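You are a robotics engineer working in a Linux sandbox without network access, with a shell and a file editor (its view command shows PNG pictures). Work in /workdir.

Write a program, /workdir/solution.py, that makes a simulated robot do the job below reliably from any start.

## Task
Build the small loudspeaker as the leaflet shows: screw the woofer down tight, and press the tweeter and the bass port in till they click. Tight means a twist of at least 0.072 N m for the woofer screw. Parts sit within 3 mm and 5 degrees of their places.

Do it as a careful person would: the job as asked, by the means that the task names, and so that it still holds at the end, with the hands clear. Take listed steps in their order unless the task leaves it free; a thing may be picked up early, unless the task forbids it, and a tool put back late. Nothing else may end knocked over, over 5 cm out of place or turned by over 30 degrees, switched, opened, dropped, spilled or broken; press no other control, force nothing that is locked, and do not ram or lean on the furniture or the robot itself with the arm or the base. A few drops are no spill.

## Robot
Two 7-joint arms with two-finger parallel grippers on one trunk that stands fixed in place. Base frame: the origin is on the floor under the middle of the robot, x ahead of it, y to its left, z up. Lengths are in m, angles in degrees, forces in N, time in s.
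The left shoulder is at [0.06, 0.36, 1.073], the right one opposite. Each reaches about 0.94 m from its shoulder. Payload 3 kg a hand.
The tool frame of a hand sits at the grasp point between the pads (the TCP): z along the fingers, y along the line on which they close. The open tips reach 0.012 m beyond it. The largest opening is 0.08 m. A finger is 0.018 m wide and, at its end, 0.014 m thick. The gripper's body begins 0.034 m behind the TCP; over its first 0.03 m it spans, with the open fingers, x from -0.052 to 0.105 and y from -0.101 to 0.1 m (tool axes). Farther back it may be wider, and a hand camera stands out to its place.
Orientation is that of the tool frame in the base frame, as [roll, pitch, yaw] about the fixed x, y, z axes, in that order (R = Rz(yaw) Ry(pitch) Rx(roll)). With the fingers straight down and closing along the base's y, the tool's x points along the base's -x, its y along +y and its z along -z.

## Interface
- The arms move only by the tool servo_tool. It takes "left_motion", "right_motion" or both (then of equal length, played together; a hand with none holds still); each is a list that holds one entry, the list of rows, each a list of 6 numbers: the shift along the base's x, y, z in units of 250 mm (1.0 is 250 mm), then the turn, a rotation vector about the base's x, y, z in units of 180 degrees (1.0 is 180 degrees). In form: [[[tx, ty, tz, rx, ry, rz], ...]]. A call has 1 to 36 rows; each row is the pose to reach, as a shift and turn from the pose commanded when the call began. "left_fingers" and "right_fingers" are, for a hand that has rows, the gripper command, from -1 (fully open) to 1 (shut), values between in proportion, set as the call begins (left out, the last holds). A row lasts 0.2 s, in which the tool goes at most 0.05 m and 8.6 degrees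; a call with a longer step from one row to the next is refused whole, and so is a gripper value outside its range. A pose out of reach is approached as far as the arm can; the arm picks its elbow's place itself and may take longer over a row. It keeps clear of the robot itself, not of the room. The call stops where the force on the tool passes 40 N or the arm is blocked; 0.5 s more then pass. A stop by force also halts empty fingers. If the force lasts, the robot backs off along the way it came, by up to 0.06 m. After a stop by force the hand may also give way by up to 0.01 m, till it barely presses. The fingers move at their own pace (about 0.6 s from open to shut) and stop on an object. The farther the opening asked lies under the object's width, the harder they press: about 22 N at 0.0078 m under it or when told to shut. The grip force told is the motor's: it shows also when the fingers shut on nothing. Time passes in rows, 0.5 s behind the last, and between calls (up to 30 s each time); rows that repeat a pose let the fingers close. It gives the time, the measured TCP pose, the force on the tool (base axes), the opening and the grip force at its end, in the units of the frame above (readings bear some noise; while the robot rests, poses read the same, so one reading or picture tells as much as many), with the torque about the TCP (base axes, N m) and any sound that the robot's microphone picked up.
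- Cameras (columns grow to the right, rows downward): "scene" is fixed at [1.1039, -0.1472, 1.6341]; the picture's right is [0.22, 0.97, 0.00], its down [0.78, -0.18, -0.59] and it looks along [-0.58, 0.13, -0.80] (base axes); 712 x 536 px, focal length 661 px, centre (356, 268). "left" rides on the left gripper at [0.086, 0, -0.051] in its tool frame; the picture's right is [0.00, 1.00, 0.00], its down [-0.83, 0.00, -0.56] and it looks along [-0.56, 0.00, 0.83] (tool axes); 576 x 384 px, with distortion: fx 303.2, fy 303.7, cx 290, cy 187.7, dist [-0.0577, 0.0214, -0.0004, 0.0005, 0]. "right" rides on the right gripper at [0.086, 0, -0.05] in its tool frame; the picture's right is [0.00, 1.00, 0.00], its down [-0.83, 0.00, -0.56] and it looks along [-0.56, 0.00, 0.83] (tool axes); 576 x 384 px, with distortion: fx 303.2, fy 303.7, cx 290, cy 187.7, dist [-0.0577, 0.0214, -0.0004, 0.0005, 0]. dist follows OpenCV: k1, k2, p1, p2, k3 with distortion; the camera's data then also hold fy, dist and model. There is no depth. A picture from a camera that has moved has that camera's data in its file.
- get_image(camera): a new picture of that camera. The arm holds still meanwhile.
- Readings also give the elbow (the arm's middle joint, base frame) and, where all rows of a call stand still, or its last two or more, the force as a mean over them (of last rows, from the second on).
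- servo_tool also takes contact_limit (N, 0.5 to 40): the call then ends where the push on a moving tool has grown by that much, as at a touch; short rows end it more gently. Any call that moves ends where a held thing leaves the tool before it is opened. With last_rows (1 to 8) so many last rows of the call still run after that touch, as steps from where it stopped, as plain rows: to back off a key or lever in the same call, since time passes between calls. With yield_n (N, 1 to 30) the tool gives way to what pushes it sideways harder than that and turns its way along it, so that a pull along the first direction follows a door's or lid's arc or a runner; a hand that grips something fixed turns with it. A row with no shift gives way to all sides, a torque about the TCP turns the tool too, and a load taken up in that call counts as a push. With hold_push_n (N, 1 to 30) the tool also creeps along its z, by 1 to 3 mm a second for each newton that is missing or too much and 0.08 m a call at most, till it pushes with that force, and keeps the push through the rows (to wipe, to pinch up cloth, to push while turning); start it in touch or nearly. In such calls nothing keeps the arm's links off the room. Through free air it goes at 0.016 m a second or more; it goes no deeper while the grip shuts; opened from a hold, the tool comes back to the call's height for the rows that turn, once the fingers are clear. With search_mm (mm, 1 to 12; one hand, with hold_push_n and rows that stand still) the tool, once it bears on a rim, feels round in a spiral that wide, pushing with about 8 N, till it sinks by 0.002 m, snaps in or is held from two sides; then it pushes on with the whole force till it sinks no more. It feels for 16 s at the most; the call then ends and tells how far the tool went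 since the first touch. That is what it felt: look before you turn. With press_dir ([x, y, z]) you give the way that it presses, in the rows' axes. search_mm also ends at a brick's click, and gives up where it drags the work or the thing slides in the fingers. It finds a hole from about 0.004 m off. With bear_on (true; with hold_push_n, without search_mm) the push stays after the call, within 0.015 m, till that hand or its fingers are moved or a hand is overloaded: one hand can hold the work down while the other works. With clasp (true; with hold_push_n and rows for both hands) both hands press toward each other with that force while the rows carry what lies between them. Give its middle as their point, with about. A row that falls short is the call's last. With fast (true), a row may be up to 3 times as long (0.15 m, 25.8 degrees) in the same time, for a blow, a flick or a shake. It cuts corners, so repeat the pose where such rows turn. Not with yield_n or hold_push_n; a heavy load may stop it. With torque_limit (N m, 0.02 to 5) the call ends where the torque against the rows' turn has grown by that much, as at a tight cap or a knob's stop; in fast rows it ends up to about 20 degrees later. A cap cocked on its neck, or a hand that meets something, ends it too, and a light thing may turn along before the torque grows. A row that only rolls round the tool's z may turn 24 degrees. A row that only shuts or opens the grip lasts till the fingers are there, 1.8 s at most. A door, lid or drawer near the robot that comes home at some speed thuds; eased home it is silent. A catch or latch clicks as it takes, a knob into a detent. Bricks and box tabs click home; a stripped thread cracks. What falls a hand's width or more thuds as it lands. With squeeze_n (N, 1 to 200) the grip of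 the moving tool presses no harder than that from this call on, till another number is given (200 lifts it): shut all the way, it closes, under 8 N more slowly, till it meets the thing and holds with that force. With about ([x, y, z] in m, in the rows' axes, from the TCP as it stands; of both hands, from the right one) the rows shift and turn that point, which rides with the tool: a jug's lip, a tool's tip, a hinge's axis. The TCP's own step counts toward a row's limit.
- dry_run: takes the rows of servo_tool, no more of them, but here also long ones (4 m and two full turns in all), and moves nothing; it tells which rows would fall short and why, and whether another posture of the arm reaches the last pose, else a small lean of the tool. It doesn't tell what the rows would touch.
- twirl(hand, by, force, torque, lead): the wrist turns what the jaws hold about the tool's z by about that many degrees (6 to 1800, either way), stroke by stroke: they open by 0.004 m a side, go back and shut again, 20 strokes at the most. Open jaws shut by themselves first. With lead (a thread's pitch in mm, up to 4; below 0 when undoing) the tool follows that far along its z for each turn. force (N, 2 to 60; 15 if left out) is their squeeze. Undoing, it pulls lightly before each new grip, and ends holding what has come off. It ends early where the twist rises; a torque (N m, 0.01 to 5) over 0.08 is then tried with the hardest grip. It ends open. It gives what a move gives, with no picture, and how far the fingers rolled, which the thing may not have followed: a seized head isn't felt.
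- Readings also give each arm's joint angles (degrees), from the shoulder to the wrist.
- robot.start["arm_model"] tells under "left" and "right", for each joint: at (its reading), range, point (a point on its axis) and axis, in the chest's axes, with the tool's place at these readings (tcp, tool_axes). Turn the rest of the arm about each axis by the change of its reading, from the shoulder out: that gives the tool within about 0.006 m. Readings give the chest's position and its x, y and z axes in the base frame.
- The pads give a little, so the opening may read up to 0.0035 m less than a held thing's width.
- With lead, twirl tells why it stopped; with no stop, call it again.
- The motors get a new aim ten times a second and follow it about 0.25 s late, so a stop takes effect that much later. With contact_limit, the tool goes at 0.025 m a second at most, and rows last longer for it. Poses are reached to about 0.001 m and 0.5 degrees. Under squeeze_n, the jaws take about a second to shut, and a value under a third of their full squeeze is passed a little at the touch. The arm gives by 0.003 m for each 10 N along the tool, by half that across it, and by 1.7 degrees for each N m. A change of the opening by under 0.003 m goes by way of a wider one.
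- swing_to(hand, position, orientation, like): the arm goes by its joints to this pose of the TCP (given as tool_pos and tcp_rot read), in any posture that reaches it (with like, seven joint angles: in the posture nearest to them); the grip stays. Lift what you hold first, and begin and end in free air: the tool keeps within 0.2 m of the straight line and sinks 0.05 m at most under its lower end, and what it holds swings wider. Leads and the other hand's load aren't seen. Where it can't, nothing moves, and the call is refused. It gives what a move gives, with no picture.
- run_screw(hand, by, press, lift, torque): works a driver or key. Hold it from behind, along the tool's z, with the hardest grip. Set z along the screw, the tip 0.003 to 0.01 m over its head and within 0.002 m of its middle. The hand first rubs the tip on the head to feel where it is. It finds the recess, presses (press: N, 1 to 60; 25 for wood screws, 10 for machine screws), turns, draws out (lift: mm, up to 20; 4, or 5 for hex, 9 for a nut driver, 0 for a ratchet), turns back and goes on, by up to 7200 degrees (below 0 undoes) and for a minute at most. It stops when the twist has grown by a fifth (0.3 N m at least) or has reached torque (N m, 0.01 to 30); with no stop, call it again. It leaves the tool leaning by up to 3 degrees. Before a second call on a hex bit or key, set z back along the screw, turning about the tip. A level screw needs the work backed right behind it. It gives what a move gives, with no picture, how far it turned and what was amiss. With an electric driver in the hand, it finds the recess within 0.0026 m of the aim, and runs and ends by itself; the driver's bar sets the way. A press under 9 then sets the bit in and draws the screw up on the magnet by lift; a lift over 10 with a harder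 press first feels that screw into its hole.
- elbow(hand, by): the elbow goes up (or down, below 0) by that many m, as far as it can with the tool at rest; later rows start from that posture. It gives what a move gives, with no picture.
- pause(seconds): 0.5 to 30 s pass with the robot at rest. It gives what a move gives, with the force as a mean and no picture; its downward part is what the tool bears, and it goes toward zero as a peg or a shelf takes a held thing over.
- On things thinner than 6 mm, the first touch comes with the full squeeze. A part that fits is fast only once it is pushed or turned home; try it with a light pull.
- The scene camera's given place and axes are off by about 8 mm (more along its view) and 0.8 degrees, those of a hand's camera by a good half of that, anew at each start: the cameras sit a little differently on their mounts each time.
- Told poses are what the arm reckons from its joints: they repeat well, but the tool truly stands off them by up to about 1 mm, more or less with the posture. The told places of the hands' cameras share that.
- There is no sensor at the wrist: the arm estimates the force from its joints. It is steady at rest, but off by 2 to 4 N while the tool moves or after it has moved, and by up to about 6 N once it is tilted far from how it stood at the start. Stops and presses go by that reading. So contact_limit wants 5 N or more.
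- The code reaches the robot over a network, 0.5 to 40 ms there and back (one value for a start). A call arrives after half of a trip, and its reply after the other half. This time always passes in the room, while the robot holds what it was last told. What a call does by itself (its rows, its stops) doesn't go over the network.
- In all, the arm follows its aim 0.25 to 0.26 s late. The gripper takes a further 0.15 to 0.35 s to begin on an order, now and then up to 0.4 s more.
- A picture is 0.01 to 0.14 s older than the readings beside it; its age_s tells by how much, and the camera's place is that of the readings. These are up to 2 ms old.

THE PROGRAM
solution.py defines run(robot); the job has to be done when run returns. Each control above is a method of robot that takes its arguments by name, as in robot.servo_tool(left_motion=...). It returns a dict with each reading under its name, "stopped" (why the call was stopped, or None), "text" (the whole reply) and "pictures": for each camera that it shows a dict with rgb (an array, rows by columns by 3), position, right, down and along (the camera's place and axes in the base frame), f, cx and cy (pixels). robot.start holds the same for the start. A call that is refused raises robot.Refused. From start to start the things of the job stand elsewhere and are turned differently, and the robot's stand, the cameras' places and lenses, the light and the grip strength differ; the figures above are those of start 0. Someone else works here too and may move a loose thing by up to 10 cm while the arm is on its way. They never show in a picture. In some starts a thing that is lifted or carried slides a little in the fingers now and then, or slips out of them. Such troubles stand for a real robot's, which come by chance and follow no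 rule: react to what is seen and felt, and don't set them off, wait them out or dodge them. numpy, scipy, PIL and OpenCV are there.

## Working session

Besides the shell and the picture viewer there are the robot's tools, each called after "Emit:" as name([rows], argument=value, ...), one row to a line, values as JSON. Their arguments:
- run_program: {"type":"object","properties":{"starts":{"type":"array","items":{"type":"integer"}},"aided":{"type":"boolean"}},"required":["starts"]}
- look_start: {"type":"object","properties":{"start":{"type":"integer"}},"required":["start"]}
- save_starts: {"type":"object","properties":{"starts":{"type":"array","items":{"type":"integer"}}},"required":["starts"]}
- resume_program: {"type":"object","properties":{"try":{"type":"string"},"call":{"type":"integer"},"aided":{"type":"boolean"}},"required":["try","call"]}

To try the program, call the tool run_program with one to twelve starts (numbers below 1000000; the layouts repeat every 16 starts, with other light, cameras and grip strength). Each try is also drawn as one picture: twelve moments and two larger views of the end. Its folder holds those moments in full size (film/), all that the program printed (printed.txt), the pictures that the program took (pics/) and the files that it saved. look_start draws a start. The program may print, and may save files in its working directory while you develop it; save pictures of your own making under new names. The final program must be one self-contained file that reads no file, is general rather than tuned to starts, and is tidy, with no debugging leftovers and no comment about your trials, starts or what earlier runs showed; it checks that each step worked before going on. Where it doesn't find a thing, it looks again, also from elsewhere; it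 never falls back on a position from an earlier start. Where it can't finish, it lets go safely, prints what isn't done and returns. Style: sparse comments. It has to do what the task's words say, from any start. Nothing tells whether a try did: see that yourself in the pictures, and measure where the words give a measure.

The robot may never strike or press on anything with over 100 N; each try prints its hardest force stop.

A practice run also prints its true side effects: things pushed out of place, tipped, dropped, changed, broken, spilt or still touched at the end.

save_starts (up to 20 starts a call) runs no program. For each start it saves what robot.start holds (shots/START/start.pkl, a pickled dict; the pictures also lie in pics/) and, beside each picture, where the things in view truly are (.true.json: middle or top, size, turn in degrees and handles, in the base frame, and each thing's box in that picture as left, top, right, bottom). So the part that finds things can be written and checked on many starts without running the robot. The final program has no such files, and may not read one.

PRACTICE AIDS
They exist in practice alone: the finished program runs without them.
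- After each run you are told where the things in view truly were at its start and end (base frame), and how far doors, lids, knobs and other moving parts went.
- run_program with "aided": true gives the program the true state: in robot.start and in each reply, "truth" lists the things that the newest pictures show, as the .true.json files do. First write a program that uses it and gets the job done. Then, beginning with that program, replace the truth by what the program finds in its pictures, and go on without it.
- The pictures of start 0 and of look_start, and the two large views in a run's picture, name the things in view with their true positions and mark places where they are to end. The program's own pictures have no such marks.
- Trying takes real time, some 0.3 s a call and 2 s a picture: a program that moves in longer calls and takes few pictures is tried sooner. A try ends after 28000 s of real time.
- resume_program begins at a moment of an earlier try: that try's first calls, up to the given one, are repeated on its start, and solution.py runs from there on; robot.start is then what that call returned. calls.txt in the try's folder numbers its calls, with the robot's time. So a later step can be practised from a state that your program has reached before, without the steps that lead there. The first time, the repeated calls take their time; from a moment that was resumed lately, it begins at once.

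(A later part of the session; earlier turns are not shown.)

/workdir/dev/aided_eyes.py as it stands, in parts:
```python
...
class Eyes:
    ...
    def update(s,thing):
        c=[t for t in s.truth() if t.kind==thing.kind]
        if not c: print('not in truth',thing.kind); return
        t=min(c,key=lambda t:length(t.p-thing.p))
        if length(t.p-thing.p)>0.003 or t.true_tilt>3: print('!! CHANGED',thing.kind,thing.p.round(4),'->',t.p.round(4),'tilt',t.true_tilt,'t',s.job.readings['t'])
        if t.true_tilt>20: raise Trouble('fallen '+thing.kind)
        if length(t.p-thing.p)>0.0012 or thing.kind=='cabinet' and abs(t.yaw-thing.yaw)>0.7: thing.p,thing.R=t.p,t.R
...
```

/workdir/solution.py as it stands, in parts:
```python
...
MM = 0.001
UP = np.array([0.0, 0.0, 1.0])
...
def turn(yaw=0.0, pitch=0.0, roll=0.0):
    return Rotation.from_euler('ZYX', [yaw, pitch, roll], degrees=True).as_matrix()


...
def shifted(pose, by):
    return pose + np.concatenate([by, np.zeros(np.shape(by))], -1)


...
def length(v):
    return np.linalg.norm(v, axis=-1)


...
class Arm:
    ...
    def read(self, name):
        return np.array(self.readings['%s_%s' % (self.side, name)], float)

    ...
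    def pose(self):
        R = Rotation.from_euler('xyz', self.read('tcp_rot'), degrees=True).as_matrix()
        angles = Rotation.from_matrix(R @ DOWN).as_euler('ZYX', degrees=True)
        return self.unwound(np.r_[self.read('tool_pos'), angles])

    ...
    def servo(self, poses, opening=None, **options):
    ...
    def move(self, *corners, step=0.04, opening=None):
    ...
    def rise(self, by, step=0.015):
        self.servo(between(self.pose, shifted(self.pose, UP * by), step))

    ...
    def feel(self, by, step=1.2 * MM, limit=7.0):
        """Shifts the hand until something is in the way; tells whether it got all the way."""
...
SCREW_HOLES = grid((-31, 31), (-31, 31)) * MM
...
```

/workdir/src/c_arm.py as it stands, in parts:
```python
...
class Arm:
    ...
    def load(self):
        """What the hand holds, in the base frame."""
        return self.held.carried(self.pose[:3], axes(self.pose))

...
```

Emit:
run_program(starts=[1,2,3,4], aided=true)

```text
start 1: the program ran to its end; ended at 400 s after 288 calls; force stops 0; side effects: none; picture: runs/030_start1/film.png
truly, at the start (base frame, m): loudspeaker cabinet middle [0.555, -0.012, 0.78], turned 0.0 degrees; woofer middle [0.42, 0.03, 0.753], turned -175.0 degrees; woofer screw middle [0.341, -0.01, 0.74], turned -177.0 degrees; woofer screw middle [0.631, 0.127, 0.74], turned -6.0 degrees; woofer screw middle [0.843, -0.062, 0.74], turned 62.0 degrees; woofer screw middle [0.719, -0.137, 0.74], turned -67.0 degrees; tweeter middle [0.52, 0.165, 0.742], turned -166.0 degrees; bass port middle [0.384, -0.053, 0.762], turned -177.0 degrees; loudspeaker leaflet middle [0.633, 0.342, 0.863], turned 4.0 degrees; electric cross screwdriver middle [0.722, 0.127, 0.889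], turned -9.0 degrees; way bar (green end pushed in: it drives in; red: o middle [0.721, 0.123, 0.838], slid to 0.005 (shut -0.005, open 0.005); electric cross screwdriver shaft middle [0.722, 0.128, 0.785], turned to -0.0 degrees (shut 0.0, open 360.0); yellow screwdriver block middle [0.722, 0.128, 0.765], turned -9.0 degrees; cross screwdriver middle [0.74, -0.1, 0.745], turned 0.0 degrees; woofer screw block middle [0.715, -0.027, 0.742], turned 0.0 degrees; driver valve middle [0.899, -0.092, 0.786], turned -115.0 degrees
truly, at the end (base frame, m): loudspeaker cabinet middle [0.547, -0.009, 0.78], turned -5.0 degrees; woofer middle [0.547, -0.009, 0.819], turned 175.0 degrees; woofer screw middle [0.519, 0.025, 0.827], turned 112.0 degrees; woofer screw middle [0.513, -0.037, 0.827], turned -106.0 degrees; woofer screw middle [0.581, 0.019, 0.827], turned 133.0 degrees; woofer screw middle [0.575, -0.043, 0.827], turned -140.0 degrees; tweeter middle [0.553, 0.058, 0.827], turned -170.0 degrees; bass port middle [0.541, -0.076, 0.803], turned 115.0 degrees
truly, parts that move: way bar (green end pushed in: it drives in; red: o slides from -5 (shut) to 5 (open) mm: 5 at the start, 5 to 5 on the way, 5 at the end; electric cross screwdriver shaft turns from 0 (shut) to 360 (open) degrees: -0 at the start, -10946.6 to -0 on the way, -10946.6 at the end
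['cabinet', 'woofer', 'screw', 'screw', 'screw', 'screw', 'tweeter', 'port', 'driver', 'block', 'hand driver', 'stand', 'wall', 'leaflet']
   insert woofer 0 0 [-0.5  0.4  2. ]
   insert screw 0 0 [-0.2  0.5  2.3]
screw in hole 1 [([0.524, 0.019, 0.832], 0)]
   insert screw 0 0 [-0.7  0.3  2.2]
screw in hole 2 [([0.586, -0.043, 0.832], 0)]
   insert screw 0 0 [0.2 0.4 2.1]
screw in hole 3 [([0.586, 0.019, 0.832], 0)]
   insert screw 0 0 [-0.4  0.7  1.5]
screw in hole 0 [([0.524, -0.043, 0.832], 0)]
   drive 0 [3.6 6.9 7.7 7.9 7.9 8.9] [0.11 0.15 0.58 0.29 0.11] 11 [(0.827, -90.0)]
   drive 3 [3.9 8.2 8.7 8.2 9.5 9.9] [0.32 0.42 0.22 0.49 0.1 ] 12 [(0.827, 138.0)]
   drive 1 [3.  6.7 7.3 8.4 8.2 8.8] [0.22 0.22 0.42 0.11 0.08] 11 [(0.827, 118.0)]
!! CHANGED cabinet [ 0.554 -0.012  0.73 ] -> [ 0.55  -0.011  0.73 ] tilt 0 t 276.5
   drive 2 [3.  8.6 7.9 8.4 9.6 9. ] [0.14 0.03 0.13 0.11 0.16] 15 [(0.827, -129.0)]
!! CHANGED cabinet [ 0.55  -0.011  0.73 ] -> [ 0.547 -0.009  0.73 ] tilt 0 t 300.9
!! CHANGED driver [0.7224 0.1279 0.8162] -> [0.72  0.129 0.818] tilt 2 t 300.9
   insert driver 0 0 [0.  1.  1.9]
!! CHANGED driver [0.7224 0.1283 0.7394] -> [0.723 0.129 0.736] tilt 1 t 319.6
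   insert tweeter 0 0 [0.7 0.  1.7]
   press tweeter 3.7 [-0.2  0.3  1.4] False
   press tweeter 1.3 [-0.3  0.3  2.2] False
   press tweeter 0.4 [1.  0.9 1.7] False
   press tweeter -1.3 [ 0.  -0.1  2.1] False
   press tweeter -1.4 [ 0.3 -0.3  3.6] False
  call 259 press_home ['heard: snap']
   press tweeter -2.5 [-0.2 -0.7  6.7] True
   insert port 0 0 [-0.1  0.2  2.6]
   press port 3.8 [0.5 0.9 2.3] False
   press port 1.5 [-2.1  3.   3.3] False
   press port 1.2 [-0.9  2.1  3.3] False
  call 285 press_home ['heard: snap']
   press port 0.2 [-1.4  2.2  5.2] True

start 2: the program ran to its end; ended at 474 s after 349 calls; force stops 2, the hardest at 40 N; side effects: nearfield port is still touched; picture: runs/030_start2/film.png
truly, at the start (base frame, m): loudspeaker cabinet middle [0.555, -0.012, 0.78], turned 0.0 degrees; woofer middle [0.407, 0.024, 0.753], turned -15.0 degrees; woofer screw middle [0.602, -0.134, 0.74], turned -101.0 degrees; woofer screw middle [0.513, 0.121, 0.74], turned -165.0 degrees; woofer screw middle [0.64, 0.066, 0.74], turned 26.0 degrees; woofer screw middle [0.809, -0.039, 0.74], turned 111.0 degrees; tweeter middle [0.415, 0.197, 0.742], turned -67.0 degrees; bass port middle [0.458, -0.108, 0.762], turned -94.0 degrees; electric cross screwdriver middle [0.659, 0.146, 0.889], turned -7.0 degrees; loudspeaker leaflet middle [0.567, 0.363, 0.863], turned 4.0 degrees; way bar (green end pushed in: it drives in; red: o middle [0.658, 0.141, 0.838], slid to 0.005 (shut -0.005, open 0.005); electric cross screwdriver shaft middle [0.659, 0.147, 0.785], turned to -0.0 degrees (shut 0.0, open 360.0); yellow screwdriver block middle [0.659, 0.147, 0.765], turned -7.0 degrees; cross screwdriver middle [0.733, -0.095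, 0.745], turned -6.0 degrees; woofer screw block middle [0.715, -0.027, 0.742], turned 0.0 degrees; driver valve middle [0.899, -0.092, 0.786], turned -115.0 degrees
truly, at the end (base frame, m): loudspeaker cabinet middle [0.552, -0.013, 0.78], turned -2.0 degrees; woofer middle [0.552, -0.013, 0.819], turned -2.0 degrees; woofer screw middle [0.52, -0.043, 0.827], turned -82.0 degrees; woofer screw middle [0.585, 0.017, 0.827], turned 107.0 degrees; woofer screw middle [0.582, -0.045, 0.827], turned 150.0 degrees; tweeter middle [0.555, 0.054, 0.827], turned 28.0 degrees; bass port middle [0.552, -0.079, 0.873], turned -162.0 degrees; cross screwdriver middle [0.733, -0.095, 0.745], turned -6.0 degrees; woofer screw block middle [0.715, -0.027, 0.742], turned 0.0 degrees; electric cross screwdriver middle [0.66, 0.147, 0.889], turned -7.0 degrees; way bar (green end pushed in: it drives in; red: o middle [0.659, 0.142, 0.838], slid to 0.005 (shut -0.005, open 0.005); electric cross screwdriver shaft middle [0.659, 0.147, 0.785], turned to -10698.5 degrees (shut 0.0, open 360.0); yellow screwdriver block middle [0.659, 0.147, 0.765], turned -7.0 degrees; power valve middle [0.899, -0.012, 0.804], turned -130.0 degrees; driver valve middle [0.899, -0.092, 0.786], turned -115.0 degrees; power valve middle [0.899, 0.068, 0.804], turned -75.0 degrees
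truly, parts that move: way bar (green end pushed in: it drives in; red: o slides from -5 (shut) to 5 (open) mm: 5 at the start, 5 to 5 on the way, 5 at the end; electric cross screwdriver shaft turns from 0 (shut) to 360 (open) degrees: -0 at the start, -10698.5 to -0 on the way, -10698.5 at the end
0.019, 0.832], 0)]
   insert screw 0 0 [-0.7 -0.6  1.4]
   insert screw 1.3 0 [1.4 0.8 1.6]
screw in hole 0 [([0.524, -0.043, 0.832], 0)]
moving cabinet [-0.03  -0.015  0.   ] 12
!! CHANGED screw [0.5487 0.0098 0.8462] -> [0.549 0.009 0.847] tilt 8 t 221.8
   insert screw 0 0 [-0.2 -0.   2.3]
screw in hole 3 [([0.549, 0.01, 0.832], 0)]
back cabinet
   drive 0 [ 2.9  6.4  7.2  8.9 10.3 11.4] [-0.11 -0.1   0.24  0.24  0.18] 9 [(0.827, -79.0)]
!! CHANGED driver [0.5848 0.0161 0.8563] -> [0.585 0.017 0.86 ] tilt 0 t 283.7
   drive 3 [ 3.4  6.5  7.2  8.2  9.2 10.4] [0.09 0.05 0.25 0.43 0.21] 8 [(0.827, 110.0)]
  call 217 drive<drive_screws ['stopped in row 2 (left hand): the force on the tool passed its limit at 40 N (the readings are from after the ']
   drive 1 [3.  7.  8.8 9.  9.2 9.4] [ 0.04  0.1  -0.18 -0.1  -0.07] 9 [(0.827, 146.0)]
  call 231 drive<drive_screws ['stopped in row 2 (left hand): the force on the tool passed its limit at 40 N (the readings are from after the ']
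   drive 2 [4.  5.2 6.1 7.1 8.  8.2] [ 0.03  0.03 -0.04 -0.05 -0.05] 6 [(0.827, 150.0)]
   insert driver 0 0 [ 0.5 -0.2  1.7]
   insert tweeter 0 0 [ 0.  -0.   1.3]
   press tweeter 3.6 [0.8 0.4 0.6] False
   press tweeter 1.2 [0.7 1.3 0.3] False
   press tweeter 0.4 [-0.5  0.8  0.8] False
   press tweeter -1.4 [0.9 0.5 0.4] False
   press tweeter -1.5 [0.5 0.7 2. ] False
  call 270 press_home ['heard: snap']
   press tweeter -2.8 [-3.2  3.1  5.6] True
!! CHANGED port [ 0.5513 -0.0804  0.8446] -> [ 0.553  -0.08    0.8445] tilt 4 t 406.7
   insert port 0 0 [ 0.4 -0.2  2.9]
   insert port 1.3 0 [ 0.6 -0.9  2.3]
   insert port -1.3 0 [-1.3  0.3  1.8]
   insert port 0 1.3 [1.7 0.8 2.1]
   insert port 0 -1.3 [-1.2 -0.3  2.1]
   insert port 2.6 0 [ 1.5 -2.5  1.4]
   insert port -2.6 0 [-1.   2.2  1.5]
   insert port 1.5 1.5 [ 2.4 -0.   2. ]
   insert port -1.5 -1.5 [-1.9  0.6  2. ]
   insert port 1.5 -1.5 [-0.6 -2.4  2.3]
   insert port -1.5 1.5 [0.1 2.5 2. ]
TROUBLE the port did not go in call 348
line 941, in run
    try: job.build()
         ~~~~~~~~~^^
  File "solution.py", line 907, in build
    self.press_home(self.fit(kind), kind)
                    ~~~~~~~~^^^^^^
  File "solution.py", line 695, in fit
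    self.insert(arm, cabinet.world(seat + UP * rim), rim - lift + (MM if lift == 0 else 0))
    ~~~~~~~~~~~^^^^^^^^^^^^^^^^^^^^^^^^^^^^^^^^^^^^^^^^^^^^^^^^^^^^^^^^^^^^^^^^^^^^^^^^^^^^
  File "solution.py", line 683, in insert
    raise Trouble('the %s did not go in' % arm.held.kind)

start 3: the program ran to its end; ended at 411 s after 300 calls; force stops 2, the hardest at 40 N; side effects: none; picture: runs/030_start3/film.png
truly, at the start (base frame, m): loudspeaker cabinet middle [0.527, -0.002, 0.78], turned 3.0 degrees; woofer middle [0.538, 0.168, 0.753], turned -91.0 degrees; woofer screw middle [0.365, -0.05, 0.74], turned 75.0 degrees; woofer screw middle [0.61, 0.133, 0.74], turned -167.0 degrees; woofer screw middle [0.607, -0.142, 0.74], turned 38.0 degrees; woofer screw middle [0.628, 0.029, 0.74], turned 100.0 degrees; tweeter middle [0.411, 0.141, 0.742], turned 161.0 degrees; bass port middle [0.389, -0.006, 0.762], turned 173.0 degrees; loudspeaker leaflet middle [0.576, 0.328, 0.863], turned 2.0 degrees; electric cross screwdriver middle [0.717, 0.112, 0.889], turned -17.0 degrees; way bar (green end pushed in: it drives in; red: o middle [0.715, 0.108, 0.838], slid to 0.005 (shut -0.005, open 0.005); electric cross screwdriver shaft middle [0.717, 0.113, 0.785], turned to -0.0 degrees (shut 0.0, open 360.0); yellow screwdriver block middle [0.717, 0.113, 0.765], turned -17.0 degrees; cross screwdriver middle [0.74, -0.1, 0.745], turned -11.0 degrees
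truly, at the end (base frame, m): loudspeaker cabinet middle [0.526, -0.003, 0.78], turned 4.0 degrees; woofer middle [0.526, -0.003, 0.819], turned -87.0 degrees; woofer screw middle [0.497, -0.036, 0.827], turned -21.0 degrees; woofer screw middle [0.555, 0.03, 0.827], turned 144.0 degrees; woofer screw middle [0.559, -0.032, 0.827], turned -105.0 degrees; woofer screw middle [0.493, 0.026, 0.827], turned 163.0 degrees; tweeter middle [0.522, 0.064, 0.827], turned 124.0 degrees; bass port middle [0.53, -0.07, 0.803], turned 104.0 degrees
truly, parts that move: way bar (green end pushed in: it drives in; red: o slides from -5 (shut) to 5 (open) mm: 5 at the start, 5 to 5 on the way, 5 at the end; electric cross screwdriver shaft turns from 0 (shut) to 360 (open) degrees: -0 at the start, -11404.1 to -0 on the way, -11404.1 at the end
['cabinet', 'woofer', 'screw', 'screw', 'screw', 'screw', 'tweeter', 'port', 'driver', 'block', 'stand', 'hand driver', 'wall', 'leaflet']
   insert woofer 0 0 [ 0.4 -0.6  2.2]
   insert screw 0 0 [-0.5  0.8  1.2]
   insert screw 1.3 0 [0.9 1.1 1.5]
   insert screw -1.3 0 [-0.6 -1.3  1.9]
screw in hole 0 [([0.497, -0.036, 0.832], 0)]
   insert screw 0 0 [-0.4  0.1  2.6]
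screw in hole 2 [([0.559, -0.032, 0.832], 0)]
   insert screw 0 0 [-0.3 -0.   2.2]
screw in hole 3 [([0.555, 0.03, 0.832], 0)]
   insert screw 0 0 [-0.3  0.2  1.3]
screw in hole 1 [([0.493, 0.026, 0.832], 0)]
  call 172 drive<drive_screws ['stopped in row 2 (left hand): the force on the tool passed its limit at 40 N (the readings are from after the ']
   drive 0 [3.2 6.4 6.9 7.7 7.5 8.8] [ 0.08  0.1   0.19 -0.02  0.  ] 9 [(0.827, -21.0)]
!! CHANGED driver [0.5549 0.0297 0.8561] -> [0.552 0.031 0.857] tilt 1 t 255.3
   drive 3 [2.5 7.9 8.3 7.4 8.6 8.8] [0.04 0.13 0.14 0.5  0.27] 11 [(0.827, 144.0)]
!! CHANGED driver [0.4928 0.0254 0.8565] -> [0.489 0.026 0.857] tilt 2 t 273.8
   drive 1 [2.8 7.1 6.7 7.7 8.4 7.4] [0.1  0.02 0.45 0.35 0.12] 11 [(0.827, 168.0)]
  call 213 rise<drive<drive_screws ['stopped in row 2 (left hand): the force on the tool passed its limit at 40 N (the readings are from after the ']
!! CHANGED driver [ 0.56   -0.0323  0.8556] -> [ 0.556 -0.031  0.856] tilt 3 t 294.2
   drive 2 [2.7 8.  8.  7.9 8.  9. ] [ 0.1  -0.16 -0.07  0.01  0.07] 11 [(0.827, -101.0)]
!! CHANGED driver [0.7181 0.112  0.8159] -> [0.715 0.113 0.817] tilt 4 t 314.6
   insert driver 0 0 [-0.8 -0.5  1.2]
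!! CHANGED driver [0.7163 0.1129 0.7644] -> [0.718 0.112 0.736] tilt 2 t 333.7
   insert tweeter 0 0 [ 0.2 -0.2  2.2]
   press tweeter 3.7 [ 0.  -0.9 -0.4] False
   press tweeter 1.6 [0.9 0.3 1.4] False
   press tweeter 0.6 [0.4 0.9 0.4] False
   press tweeter -1.3 [1.8 0.1 0.3] False
   press tweeter -1.5 [1.4 1.  3. ] False
  call 272 press_home ['heard: snap']
   press tweeter -2.6 [0.  1.8 7.5] True
   insert port 0 0 [-0.1  0.5  1.1]
   press port 3.9 [0.  0.4 1.1] False
   press port 1.8 [ 0.1  1.1 -0.8] False
   press port 1.0 [-0.4  0.9 -0.3] False
  call 297 press_home ['heard: snap']
   press port -0.1 [-0.3  0.4  2.3] True

start 4: the program ran to its end; ended at 402 s after 275 calls; force stops 3, the hardest at 40 N; side effects: triode rectifier tipped; triode power tipped; triode power was pushed out of place; triode rectifier was pushed out of place; picture: runs/030_start4/film.png
truly, at the start (base frame, m): loudspeaker cabinet middle [0.555, -0.012, 0.78], turned 0.0 degrees; woofer middle [0.429, -0.017, 0.753], turned -84.0 degrees; woofer screw middle [0.447, 0.144, 0.74], turned 47.0 degrees; woofer screw middle [0.596, 0.128, 0.74], turned 179.0 degrees; woofer screw middle [0.545, -0.137, 0.74], turned -87.0 degrees; woofer screw middle [0.811, -0.063, 0.74], turned 147.0 degrees; tweeter middle [0.374, -0.115, 0.742], turned -115.0 degrees; bass port middle [0.396, 0.127, 0.762], turned -122.0 degrees; electric cross screwdriver middle [0.741, 0.073, 0.889], turned 23.0 degrees; loudspeaker leaflet middle [0.621, 0.322, 0.863], turned 14.0 degrees; way bar (green end pushed in: it drives in; red: o middle [0.743, 0.069, 0.838], slid to 0.005 (shut -0.005, open 0.005); electric cross screwdriver shaft middle [0.741, 0.074, 0.785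], turned to -0.0 degrees (shut 0.0, open 360.0); yellow screwdriver block middle [0.741, 0.074, 0.765], turned 23.0 degrees; power valve middle [0.899, 0.068, 0.804], turned -75.0 degrees; woofer screw block middle [0.715, -0.027, 0.742], turned 0.0 degrees; power valve middle [0.899, -0.012, 0.804], turned -130.0 degrees
truly, at the end (base frame, m): loudspeaker cabinet middle [0.552, -0.01, 0.78], turned -2.0 degrees; woofer middle [0.552, -0.01, 0.819], turned -91.0 degrees; woofer screw middle [0.522, 0.022, 0.827], turned 25.0 degrees; woofer screw middle [0.584, 0.02, 0.827], turned 26.0 degrees; woofer screw middle [0.52, -0.04, 0.827], turned 86.0 degrees; woofer screw middle [0.582, -0.042, 0.827], turned -122.0 degrees; tweeter middle [0.554, 0.057, 0.827], turned 163.0 degrees; bass port middle [0.55, -0.077, 0.803], turned -31.0 degrees
truly, parts that move: way bar (green end pushed in: it drives in; red: o slides from -5 (shut) to 5 (open) mm: 5 at the start, 5 to 5 on the way, 5 at the end; electric cross screwdriver shaft turns from 0 (shut) to 360 (open) degrees: -0 at the start, -10066.4 to -0 on the way, -10066.4 at the end
['cabinet', 'woofer', 'screw', 'screw', 'screw', 'screw', 'tweeter', 'port', 'driver', 'block', 'stand', 'hand driver', 'wall', 'leaflet']
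   insert woofer 0 0 [0.  0.3 1.4]
   insert screw 0 0 [-0.2  0.1  2.1]
screw in hole 1 [([0.524, 0.019, 0.832], 0)]
   insert screw 0 0 [-0.2 -0.7  2.2]
screw in hole 2 [([0.586, -0.043, 0.832], 0)]
   insert screw 0 0 [-0.3  0.3  2.3]
screw in hole 3 [([0.586, 0.019, 0.832], 0)]
   insert screw 0 0 [-0.3  0.7  1.8]
screw in hole 0 [([0.524, -0.043, 0.832], 0)]
   drive 0 [2.9 8.4 8.8 8.4 8.7 9.8] [-0.01  0.32  0.01  0.12  0.64] 11 [(0.827, 91.0)]
!! CHANGED cabinet [ 0.555 -0.012  0.73 ] -> [ 0.552 -0.01   0.73 ] tilt 0 t 248.4
  call 177 drive<drive_screws ['stopped in row 2 (left hand): the force on the tool passed its limit at 40 N (the readings are from after the ']
   drive 3 [3.3 5.8 6.3 7.1 8.7 7.9] [0.11 0.07 0.1  0.19 0.04] 9 [(0.827, 26.0)]
  call 194 drive<drive_screws ['stopped in row 2 (left hand): the force on the tool passed its limit at 40 N (the readings are from after the ']
   drive 1 [3.6 6.1 7.  7.6 8.1 7.3] [0.1  0.1  0.04 0.24 0.  ] 9 [(0.827, 25.0)]
  call 208 drive<drive_screws ['stopped in row 2 (left hand): the force on the tool passed its limit at 40 N (the readings are from after the ']
   drive 2 [3.8 5.8 6.4 7.2 8.  7.6] [0.09 0.18 0.07 0.13 0.06] 7 [(0.827, -122.0)]
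   insert driver 0 0 [-0.1  0.3  2.6]
   insert tweeter 0 0 [-0.  -0.2  1.9]
   press tweeter 4.4 [0.4 0.7 1.2] False
   press tweeter 2.3 [1.  1.7 2. ] False
   press tweeter 1.4 [-0.3  0.7  1.9] False
   press tweeter -1.0 [0.5 1.2 2.6] False
   press tweeter -1.7 [ 0.5 -0.2  2.5] False
  call 246 press_home ['heard: snap']
   press tweeter -3.0 [-1.6 -1.   4.3] True
!! CHANGED driver [0.739 0.075 0.736] -> [0.744 0.073 0.736] tilt 2 t 361.4
!! CHANGED driver [0.744 0.073 0.736] -> [0.739 0.075 0.736] tilt 2 t 373.4
   insert port 0 0 [-0.1  0.6  1.4]
!! CHANGED driver [0.739 0.075 0.736] -> [0.744 0.073 0.736] tilt 2 t 390.1
   press port 3.1 [-0.3 -1.5 -0.9] False
   press port 1.9 [-0.3  0.6  0.2] False
   press port 1.4 [0.6 0.3 2.6] False
  call 272 press_home ['heard: snap']
   press port 0.6 [1.1 0.2 5.8] True
```

```bash
cd /workdir; grep -n -E "take<set_screw" runs/030_start4/log.txt | grep -E "move|fingers" | cut -c1-180 | tail -12; python - <<'E'
import pickle,glob
for f in sorted(glob.glob('runs/030_start4/p*.pkl')):
    d=pickle.load(open(f,'rb')); v=[(t['name'],t['centre'],t.get('tilt')) for t in d['last']['truth'] if 'valve' in t['name']]
    if v: print(f[-8:],d['call'],d['tag'][:30],v)
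E
```

```text
76:76 t116.3 r move<go<travel<take<set_screw<set_screws [0.5229, 0.0197, 0.9338] [179.9, -14.9, -48.1] w0.0187 F[-0.9, -0.3, 0.4] q[20, 20, 24, 114, -30, 51, -69] 
77:77 t119.4 r move<go<travel<take<set_screw<set_screws [0.8112, -0.0622, 0.7848] [-171.9, -0.1, -73.0] w0.0187 F[-1.4, -1.0, 1.4] q[13, 69, 15, 54, -19, 51, -78] 
81:81 t124.1 r fingers<take<set_screw<set_screws [0.8109, -0.0626, 0.7531] [-172.0, -0.1, -73.0] w0.0077 F[-2.4, 0.5, 1.6] q[14, 74, 15, 51, -19, 50, -78] 
82:82 t125.6 r fingers<take<set_screw<set_screws [0.8109, -0.0625, 0.7531] [-172.0, -0.1, -73.0] w0.0077 F[-2.0, 0.6, 1.1] q[14, 74, 15, 51, -19, 50, -78] 
95:95 t144.6 r move<go<travel<take<set_screw<set_screws [0.5864, -0.0438, 0.9048] [-172.1, -0.1, 107.7] w0.0187 F[-1.2, 0.7, 0.3] q[43, 27, -13, 106, 10, 56, 97] 
96:96 t150.3 r move<go<travel<take<set_screw<set_screws [0.5931, 0.1086, 0.9046] [-178.7, -25.9, -95.0] w0.0187 F[-1.0, -0.9, 0.2] q[42, 55, 8, 57, -23, 89, -33] 
97:97 t152.9 r move<go<travel<take<set_screw<set_screws [0.5948, 0.132, 0.7846] [179.9, -30.1, -70.9] w0.0187 F[-1.4, -0.3, 1.7] q[45, 66, 7, 56, -33, 77, -47] 
101:101 t157.4 r fingers<take<set_screw<set_screws [0.5948, 0.1319, 0.7558] [179.9, -30.1, -70.9] w0.0077 F[-1.6, 1.2, 2.1] q[45, 70, 7, 53, -33, 76, -47] 
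102:102 t158.9 r fingers<take<set_screw<set_screws [0.5947, 0.1319, 0.7558] [179.9, -30.1, -70.9] w0.0077 F[-1.7, 1.0, 2.0] q[45, 70, 7, 53, -33, 76, -47] 
114:114 t178.8 r move<go<travel<take<set_screw<set_screws [0.5459, -0.1399, 0.7819] [-179.8, -40.1, 92.9] w0.0187 F[-0.6, 2.1, 0.8] q[16, 30, 1, 126, 75, 40, 37] 
118:118 t183.3 r fingers<take<set_screw<set_screws [0.5448, -0.1408, 0.7528] [-179.7, -40.0, 92.8] w0.0079 F[-1.0, 1.0, 1.3] q[16, 34, 2, 124, 78, 39, 34] 
119:119 t184.8 r fingers<take<set_screw<set_screws [0.5448, -0.1408, 0.7528] [-179.7, -40.0, 92.8] w0.0079 F[-1.0, 1.3, 1.4] q[16, 34, 2, 124, 78, 39, 34] 
p003.pkl 9 add_view<survey [('power valve', [0.899, -0.012, 0.804], 0), ('driver valve', [0.899, -0.092, 0.786], 0)]
p004.pkl 11 add_view<survey [('driver valve', [0.899, -0.092, 0.786], 0), ('power valve', [0.899, -0.012, 0.804], 0)]
p005.pkl 13 add_view<survey [('power valve', [0.899, -0.012, 0.804], 0), ('power valve', [0.899, 0.068, 0.804], 0)]
p007.pkl 19 add_view<survey [('power valve', [0.899, 0.068, 0.804], 0)]
p008.pkl 21 add_view<survey [('power valve', [0.899, 0.068, 0.804], 0), ('power valve', [0.899, -0.012, 0.804], 0)]
p009.pkl 23 add_view<survey [('power valve', [0.899, -0.012, 0.804], 0), ('power valve', [0.899, 0.068, 0.804], 0), ('driver valve', [0.899, -0.092, 0.786], 0)]
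p010.pkl 25 add_view<calibrate [('power valve', [0.899, -0.012, 0.804], 0), ('power valve', [0.899, 0.068, 0.804], 0)]
p011.pkl 27 add_view<calibrate [('power valve', [0.899, -0.012, 0.804], 0), ('power valve', [0.899, 0.068, 0.804], 0)]
p012.pkl 29 add_view<calibrate [('power valve', [0.899, -0.012, 0.804], 0), ('power valve', [0.899, 0.068, 0.804], 0)]
p013.pkl 31 add_view<calibrate [('power valve', [0.899, -0.012, 0.804], 0)]
p014.pkl 36 add_view<calibrate [('power valve', [0.899, -0.012, 0.804], 0)]
p015.pkl 38 add_view<calibrate [('power valve', [0.899, -0.012, 0.804], 0)]
p016.pkl 40 add_view<calibrate [('power valve', [0.899, -0.012, 0.804], 0), ('power valve', [0.899, 0.068, 0.804], 0)]
p017.pkl 42 add_view<calibrate [('power valve', [0.899, -0.012, 0.804], 0)]
p019.pkl 51 locate<locate_held<aim<fit [('power valve', [0.899, -0.012, 0.804], 0)]
p021.pkl 67 locate<locate_held<aim<set_scr [('power valve', [0.899, -0.012, 0.804], 0)]
p022.pkl 75 screw_height<set_screw<set_scr [('power valve', [0.899, -0.012, 0.804], 0)]
p023.pkl 78 locate<take<set_screw<set_scre [('driver valve', [0.899, -0.092, 0.786], 0), ('valve rack', [0.935, -0.012, 0.743], 0), ('power valve', [0.928, 0.019, 0.799], 49)]
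p024.pkl 86 locate<locate_held<aim<set_scr [('driver valve', [0.899, -0.092, 0.786], 0), ('power valve', [0.898, 0.068, 0.804], 0)]
p025.pkl 94 screw_height<set_screw<set_scr [('driver valve', [0.899, -0.092, 0.786], 0), ('power valve', [0.898, 0.068, 0.804], 0)]
p026.pkl 98 locate<take<set_screw<set_scre [('power valve', [0.898, 0.068, 0.804], 0)]
p027.pkl 105 locate<locate_held<aim<set_scr [('power valve', [0.898, 0.068, 0.804], 0)]
p028.pkl 113 screw_height<set_screw<set_scr [('power valve', [0.898, 0.068, 0.804], 0)]
p029.pkl 115 locate<take<set_screw<set_scre [('driver valve', [0.899, -0.092, 0.786], 0), ('power valve', [0.898, 0.068, 0.804], 0)]
p030.pkl 123 locate<locate_held<aim<set_scr [('driver valve', [0.899, -0.092, 0.786], 0)]
p031.pkl 131 screw_height<set_screw<set_scr [('driver valve', [0.899, -0.092, 0.786], 0)]
p032.pkl 136 locate<take<drive_screws [('power valve', [0.898, 0.068, 0.804], 0), ('power valve', [0.924, 0.041, 0.777], 84)]
p034.pkl 163 locate<locate_held<aim<drive<d [('power valve', [0.898, 0.068, 0.804], 0)]
p035.pkl 180 locate<locate_held<aim<drive<d [('power valve', [0.898, 0.068, 0.804], 0)]
p036.pkl 197 locate<locate_held<aim<drive<d [('power valve', [0.898, 0.068, 0.804], 0), ('driver valve', [0.899, -0.092, 0.786], 0)]
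p037.pkl 211 locate<locate_held<aim<drive_s [('power valve', [0.898, 0.068, 0.804], 0), ('power valve', [0.924, 0.041, 0.777], 84), ('driver valve', [0.899, -0.092, 0.786], 0)]
p039.pkl 230 locate<locate_held<aim<fit [('power valve', [0.898, 0.068, 0.804], 0)]
p040.pkl 239 locate<press_home [('power valve', [0.898, 0.068, 0.804], 0)]
p042.pkl 258 locate<locate_held<aim<fit [('driver valve', [0.899, -0.092, 0.786], 0), ('power valve', [0.898, 0.068, 0.804], 0)]
p043.pkl 267 locate<press_home [('driver valve', [0.899, -0.092, 0.786], 0), ('power valve', [0.898, 0.068, 0.804], 0)]
```

View /workdir/runs/030_start4/film.png

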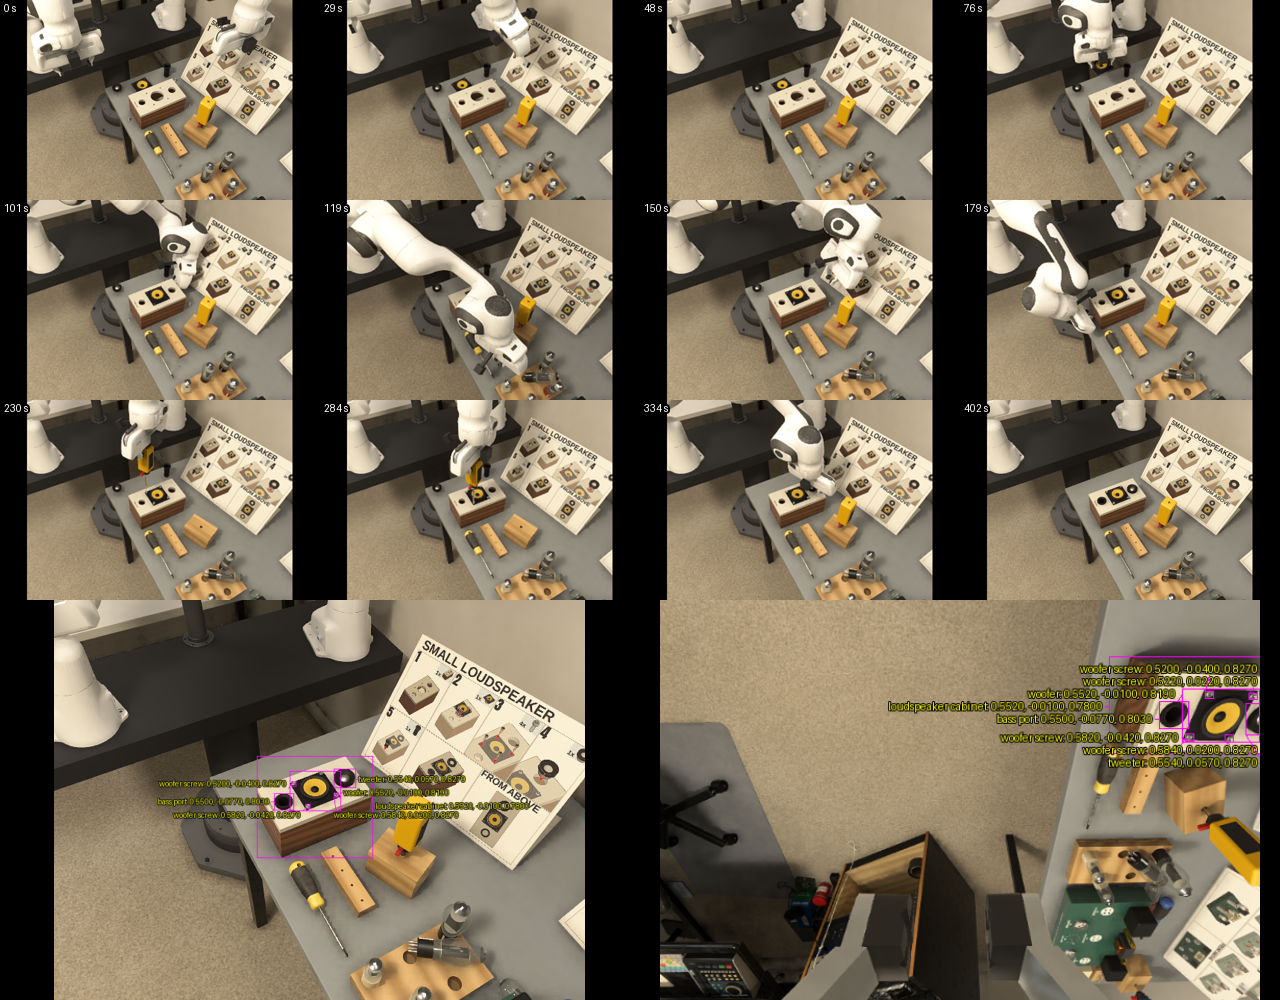

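```bash
cd /workdir && for s in 1 3; do grep -E "^ +\[|drive<drive_screws \[" runs/030_start$s/log.txt | grep -E "^ +\[| l drive<" | python -c "
import sys,re
out=[];last=None
for l in sys.stdin:
    if l.startswith(' '):
        m=re.search(r'\(([\d.]+), ([-\d.]+)\)',l); out[-1]+=' y%s'%m.group(2)[:-2] if m else ''
    else:
        n=int(l.split()[0]); a=re.findall(r'\[([^]]*)\]',l); z=float(a[0].split(',')[2]); yaw=float(a[1].split(',')[2]); F=[round(float(x)) for x in a[2].split(',')]
        if last is None or n!=last+1: out.append('\n'); z0=z; y0=yaw
        out.append('| %.1f r%.1f F%d'%((z0-z)*1000,yaw-y0,F[2])); last=n
print(' '.join(out))"; done; cat dev/e4g.py dev/e5.py | head -40; cut -c1-200 runs/017_start1/printed.txt | head -30
```

```text
 | 0.0 r0.0 F8 y-109 | 0.5 r0.0 F9 y-23 | 1.0 r0.0 F8 y81 | 1.5 r0.0 F9 y-147 | 2.1 r0.0 F7 y-36 | 2.8 r0.0 F7 y65 | 3.3 r0.0 F9 y107 | 4.1 r0.0 F8 y113 | 4.3 r-359.0 F7 y-84 | 4.3 r-359.3 F17 y-87 | 5.3 r0.1 F10 y-90 
 | 0.0 r0.0 F6 y143 | 0.7 r0.0 F8 y150 | 1.5 r0.0 F8 y160 | 2.3 r0.0 F7 y-144 | 2.9 r0.0 F9 y-84 | 3.5 r0.0 F9 y-13 | 3.9 r0.0 F8 y61 | 4.3 r-359.9 F7 y-132 | 4.8 r-359.9 F8 y148 | 4.3 r-359.8 F9 y145 | 5.6 r-359.9 F9 y141 | 6.0 r0.0 F0 y138 
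 | 0.0 r0.0 F8 y71 | 0.8 r0.0 F7 y159 | 1.1 r-359.9 F8 y-121 | 1.9 r-359.9 F8 y-53 | 2.4 r-359.9 F8 y32 | 3.1 r-359.9 F7 y123 | 3.7 r-359.9 F9 y-136 | 4.3 r-359.9 F7 y-43 | 5.4 r-359.7 F6 y-179 | 5.2 r-359.5 F8 y127 | 5.8 r-359.5 F10 y118 
 | 0.0 r0.0 F7 y-64 | 0.5 r0.0 F8 y103 | 1.0 r0.0 F8 y-112 | 1.5 r0.0 F8 y29 | 2.0 r0.0 F8 y152 | 2.5 r0.0 F9 y-80 | 3.0 r0.0 F9 y59 | 3.5 r0.0 F8 y-158 | 3.7 r0.0 F8 y-3 | 4.5 r0.0 F2 y-139 | 5.6 r0.0 F8 y-9 | 4.9 r-359.9 F7 y-108 | 5.4 r-359.4 F4 y-117 | 6.6 r0.0 F0 y-122 | 6.0 r-359.8 F11 y-129

 | 0.0 r0.0 F7 y-37 | 1.0 r0.0 F6 y-9 | 1.8 r0.0 F9 y-75 | 2.7 r0.0 F8 y-71 | 3.2 r0.0 F8 y-20 | 3.7 r0.0 F7 y32 | 4.5 r0.0 F7 y74 | 4.3 r0.1 F8 y-13 | 5.6 r0.5 F0 
 | 0.0 r0.0 F6 y139 | 0.7 r0.0 F8 y172 | 1.6 r0.0 F7 y158 | 2.5 r-0.1 F9 y-116 | 3.7 r0.0 F7 y-10 | 4.6 r0.0 F8 y-12 | 5.4 r0.0 F9 y-35 | 5.8 r0.0 F15 y144 | 4.9 r0.1 F11 y144 | 6.1 r0.2 F7 y144 | 6.3 r0.0 F28 y144 
 | 0.0 r0.0 F8 y-172 | 0.6 r0.0 F8 y-156 | 1.6 r0.0 F10 y178 | 2.4 r0.0 F8 y159 | 3.1 r0.0 F6 y-128 | 3.6 r0.0 F7 y-49 | 4.3 r0.0 F9 y-45 | 3.9 r0.1 F6 y171 | 4.8 r0.2 F7 y171 | 5.5 r0.1 F9 y168 | 4.5 r0.0 F6 y168 
 | 0.0 r0.0 F9 y-116 | 0.8 r0.0 F8 y-106 | 1.5 r0.0 F8 y-44 | 2.4 r0.0 F6 y5 | 2.8 r0.0 F9 y14 | 4.4 r0.0 F6 y118 | 5.3 r0.0 F6 y157 | 5.3 r0.0 F0 y-72 | 5.1 r0.0 F11 y-86 | 5.2 r0.6 F6 y-97 | 6.2 r0.0 F10 y-101
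def run(robot):
    b=Bot(robot)
    h='left'; D=np.array([0.722,0.127])
    b.move(h,[*D,1.03],tool(-99)); b.move(h,[*D,0.942],tool(-99),step=0.02); b.move(h,[*D,0.942],tool(-99)); b.grip(h,0,8,squeeze_n=200); b.show(h); b.move(h,[*D,1.10],step=0.02)
    H=np.array([0.586,-0.0432])
    b.move(h,[*H,1.10],tool(-60)); b.move(h,[*H,1.056],tool(-60)); b.move(h,[*H,1.054],tool(-60)); b.pic(h,'d_over'); b.pic('right','d_over_s'); near(b.last,H)
    o=b.upd(robot.run_screw(hand=h,by=3600,press=20,lift=4,torque=0.2)); brief(b,h,'driven'); b.pic('right','d_pick_s'); near(b.last,H)
def run(robot):
    b=Bot(robot); h='left'
    P=np.array([0.5,0.12,1.05])
    b.move('right',[0.5,-0.3,1.05],tool(90))
    b.move('right',*look_at(P+[-0.02,0,0.05],0.30,90,-56)); b.show('right')
    b.move(h,P,tool(0),left_fingers=0.5); b.move(h,P,tool(0)); b.pic('right','g0')
    b.move(h,P,tool(-90)); b.move(h,P,tool(-90)); b.pic('right','g90')
    b.grip(h,0.08); b.pic('right','g90o')
    b.move(h,P,tool(90),left_fingers=1);b.move(h,P,tool(90)); b.pic('right','g90c'); b.pic('left','own_closed')
    b.grip(h,0.02); b.pic('left','own_20')
    b.move(h,P,tool(0,-70));b.move(h,P,tool(0,-70)); b.pic('right','gt')
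 t 50.8 [0.5856, -0.0439, 1.0401] [179.8, 0.1, 160.0] F [0.7, 1.0, -0.5] T [0.08, 0.09, 0.27] []
driven t 76.3 [0.5851, -0.0438, 1.0276] [179.8, 0.2, 160.7] F [1.4, 0.7, -2.6] T [0.02, 0.25, 0.16] ['stops so far: 1, the hardest at 40 N', 'stopped: the force on the tool passed its limit at 40 N (t
      screw [0.586, -0.043, 0.827] -160.0 0  
      shaft [0.586, -0.043, 0.885] None None [0.586, -0.043, 0.836] -2826.1
 t 77.7 [0.5851, -0.0439, 1.0472] [179.8, 0.1, 160.7] F [1.0, 0.6, -3.5] T [0.12, 0.12, 0.15] ['stops so far: 1, the hardest at 40 N']
      screw [0.586, -0.043, 0.827] -160.0 0  
      shaft [0.586, -0.043, 0.905] None None [0.586, -0.043, 0.856] -2826.1
```

```bash
cd /workdir && grep -n -E "drive<drive_screws" runs/030_start1/log.txt | head -8 | cut -c1-150; python - <<'E'
import pickle,glob
for f in sorted(glob.glob('runs/030_start1/p*.pkl')):
    d=pickle.load(open(f,'rb'))
    if 'drive<' in d['tag']: print(f,d['call'],[t for t in d['last']['truth'] if 'shaft' in t['name'] or 'electric' in t['name']]); break
E
cat > dev/x1.py <<'E'


def run(robot):
    rd=dict(robot.start); rd['arm_model']=None
    class R0: pass
    arm=Arm.__new__(Arm); arm.robot=robot; arm.side='left'; arm.readings=rd; arm.sign=1; arm.held=None
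    rd.update(robot.pause(seconds=0.5)); robot.get_image(camera='left')
    def T(n): return [t for t in rd['truth'] if t['name']==n]
    def tip(): return np.array(T('electric cross screwdriver shaft')[0]['pivot'])
    def info(H):
        s=min(T('woofer screw'),key=lambda t:length(t['centre'][:2]-H)); sh=T('electric cross screwdriver shaft')[0]
        return 'z%.1f F%s Tz%.2f scr%d sh%s len%.0f'%((arm.pose[2]-1.03)*1000,arm.read('wrist_force').round().astype(int).tolist(),arm.read('ft_torque')[2],s['yaw'],sh.get('now',sh.get('q',[v for k,v in sh.items() if isinstance(v,float)])),(arm.pose[2]-tip()[2])*1000)
    for k,mode in enumerate(['p7','pos10','p22','pos5']):
        rd.update(robot.get_image(camera='left'))
        c=T('loudspeaker cabinet')[0]; H=np.array(c['centre'][:2])+(turn(c['yaw'])@[*SCREW_HOLES[k],0])[:2]
        arm.move(shifted(arm.pose,np.r_[H,0.856]-tip())); rd.update(robot.get_image(camera='left'))
        for z in (0.850,0.846,0.8435): arm.servo([shifted(arm.pose,np.r_[H,z]-tip())])
        arm.feel(-UP*8*MM,limit=6); print(mode,c['centre'],c['yaw'],info(H))
        for i in range(14):
            if mode[1]!='o': o=arm.servo([arm.pose]*2,hold_push_n=int(mode[1:]))
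            else:
                f=int(mode[3:]); d=np.clip((f-arm.read('wrist_force')[2])*0.15+0.6,0,1.5) if i<11 else 0
                o=arm.servo([shifted(arm.pose,-UP*d*MM*s) for s in (.5,1)])
            print('  ',i,info(H),o['stopped'] or '')
            if o['stopped']: break
        arm.rise(0.025); print('  up',info(H),T('electric cross screwdriver')[0]['tilt'])
E
cat src/[abc]_*.py dev/aided_eyes.py src/e_*.py dev/x1.py > solution.py
```

```text
140:140 t215.6 l move<go<travel<drive<drive_screws [0.7219, 0.1281, 1.0548] [-180.0, -0.1, 171.0] w0.0418 F[1.0, 0.3, -2.1] q[13, 29, 9, 81, -4, 71, 1
141:141 t218.8 l move<go<travel<drive<drive_screws [0.5235, -0.0428, 1.0501] [-179.9, 0.1, 179.7] w0.0418 F[0.5, -0.7, -1.4] q[27, 13, 16, 106, -4, 62
142:142 pic 33 left locate<locate_held<aim<drive<drive_screws
143:143 t219.7 l sink<drive<drive_screws [0.524, -0.0429, 1.0465] [-179.9, 0.1, 179.7] w0.0418 F[0.2, 1.2, -0.3] q[27, 13, 15, 106, -4, 62, 43] 
144:144 t220.7 l sink<drive<drive_screws [0.5216, -0.0428, 1.042] [-179.9, 0.1, 179.7] w0.0418 F[0.8, 0.5, -1.0] q[27, 13, 16, 107, -4, 61, 44] 
145:145 t221.6 l sink<drive<drive_screws [0.5229, -0.043, 1.0379] [-179.9, 0.1, 179.8] w0.0418 F[0.4, 0.1, -1.7] q[27, 13, 15, 107, -4, 60, 44] 
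146:146 t223.7 l feel<drive<drive_screws [0.5231, -0.0429, 1.0335] [-179.9, 0.1, 179.8] w0.0418 F[0.0, -0.5, -2.1] q[27, 14, 15, 107, -4, 60, 44] ['st
147:147 t225.2 l feel<drive<drive_screws [0.5229, -0.043, 1.0328] [-179.9, 0.1, 179.7] w0.0418 F[-0.1, -0.1, -0.7] q[27, 14, 15, 107, -4, 60, 44] ['st
runs/030_start1/p033.pkl 142 [{'name': 'electric cross screwdriver', 'centre': [0.524, -0.043, 1.009], 'size': [0.042, 0.042, 0.134], 'yaw': 0.0, 'tilt': 0, 'foot_top_z': [0.942, 1.076]}, {'name': 'electric cross screwdriver shaft', 'centre': [0.524, -0.043, 0.905], 'moves': 'turns', 'axis': [0.0, 0.0, 1.0], 'pivot': [0.525, -0.043, 0.856], 'now': -0.0, 'shut_open': [0.0, 360.0]}]
```

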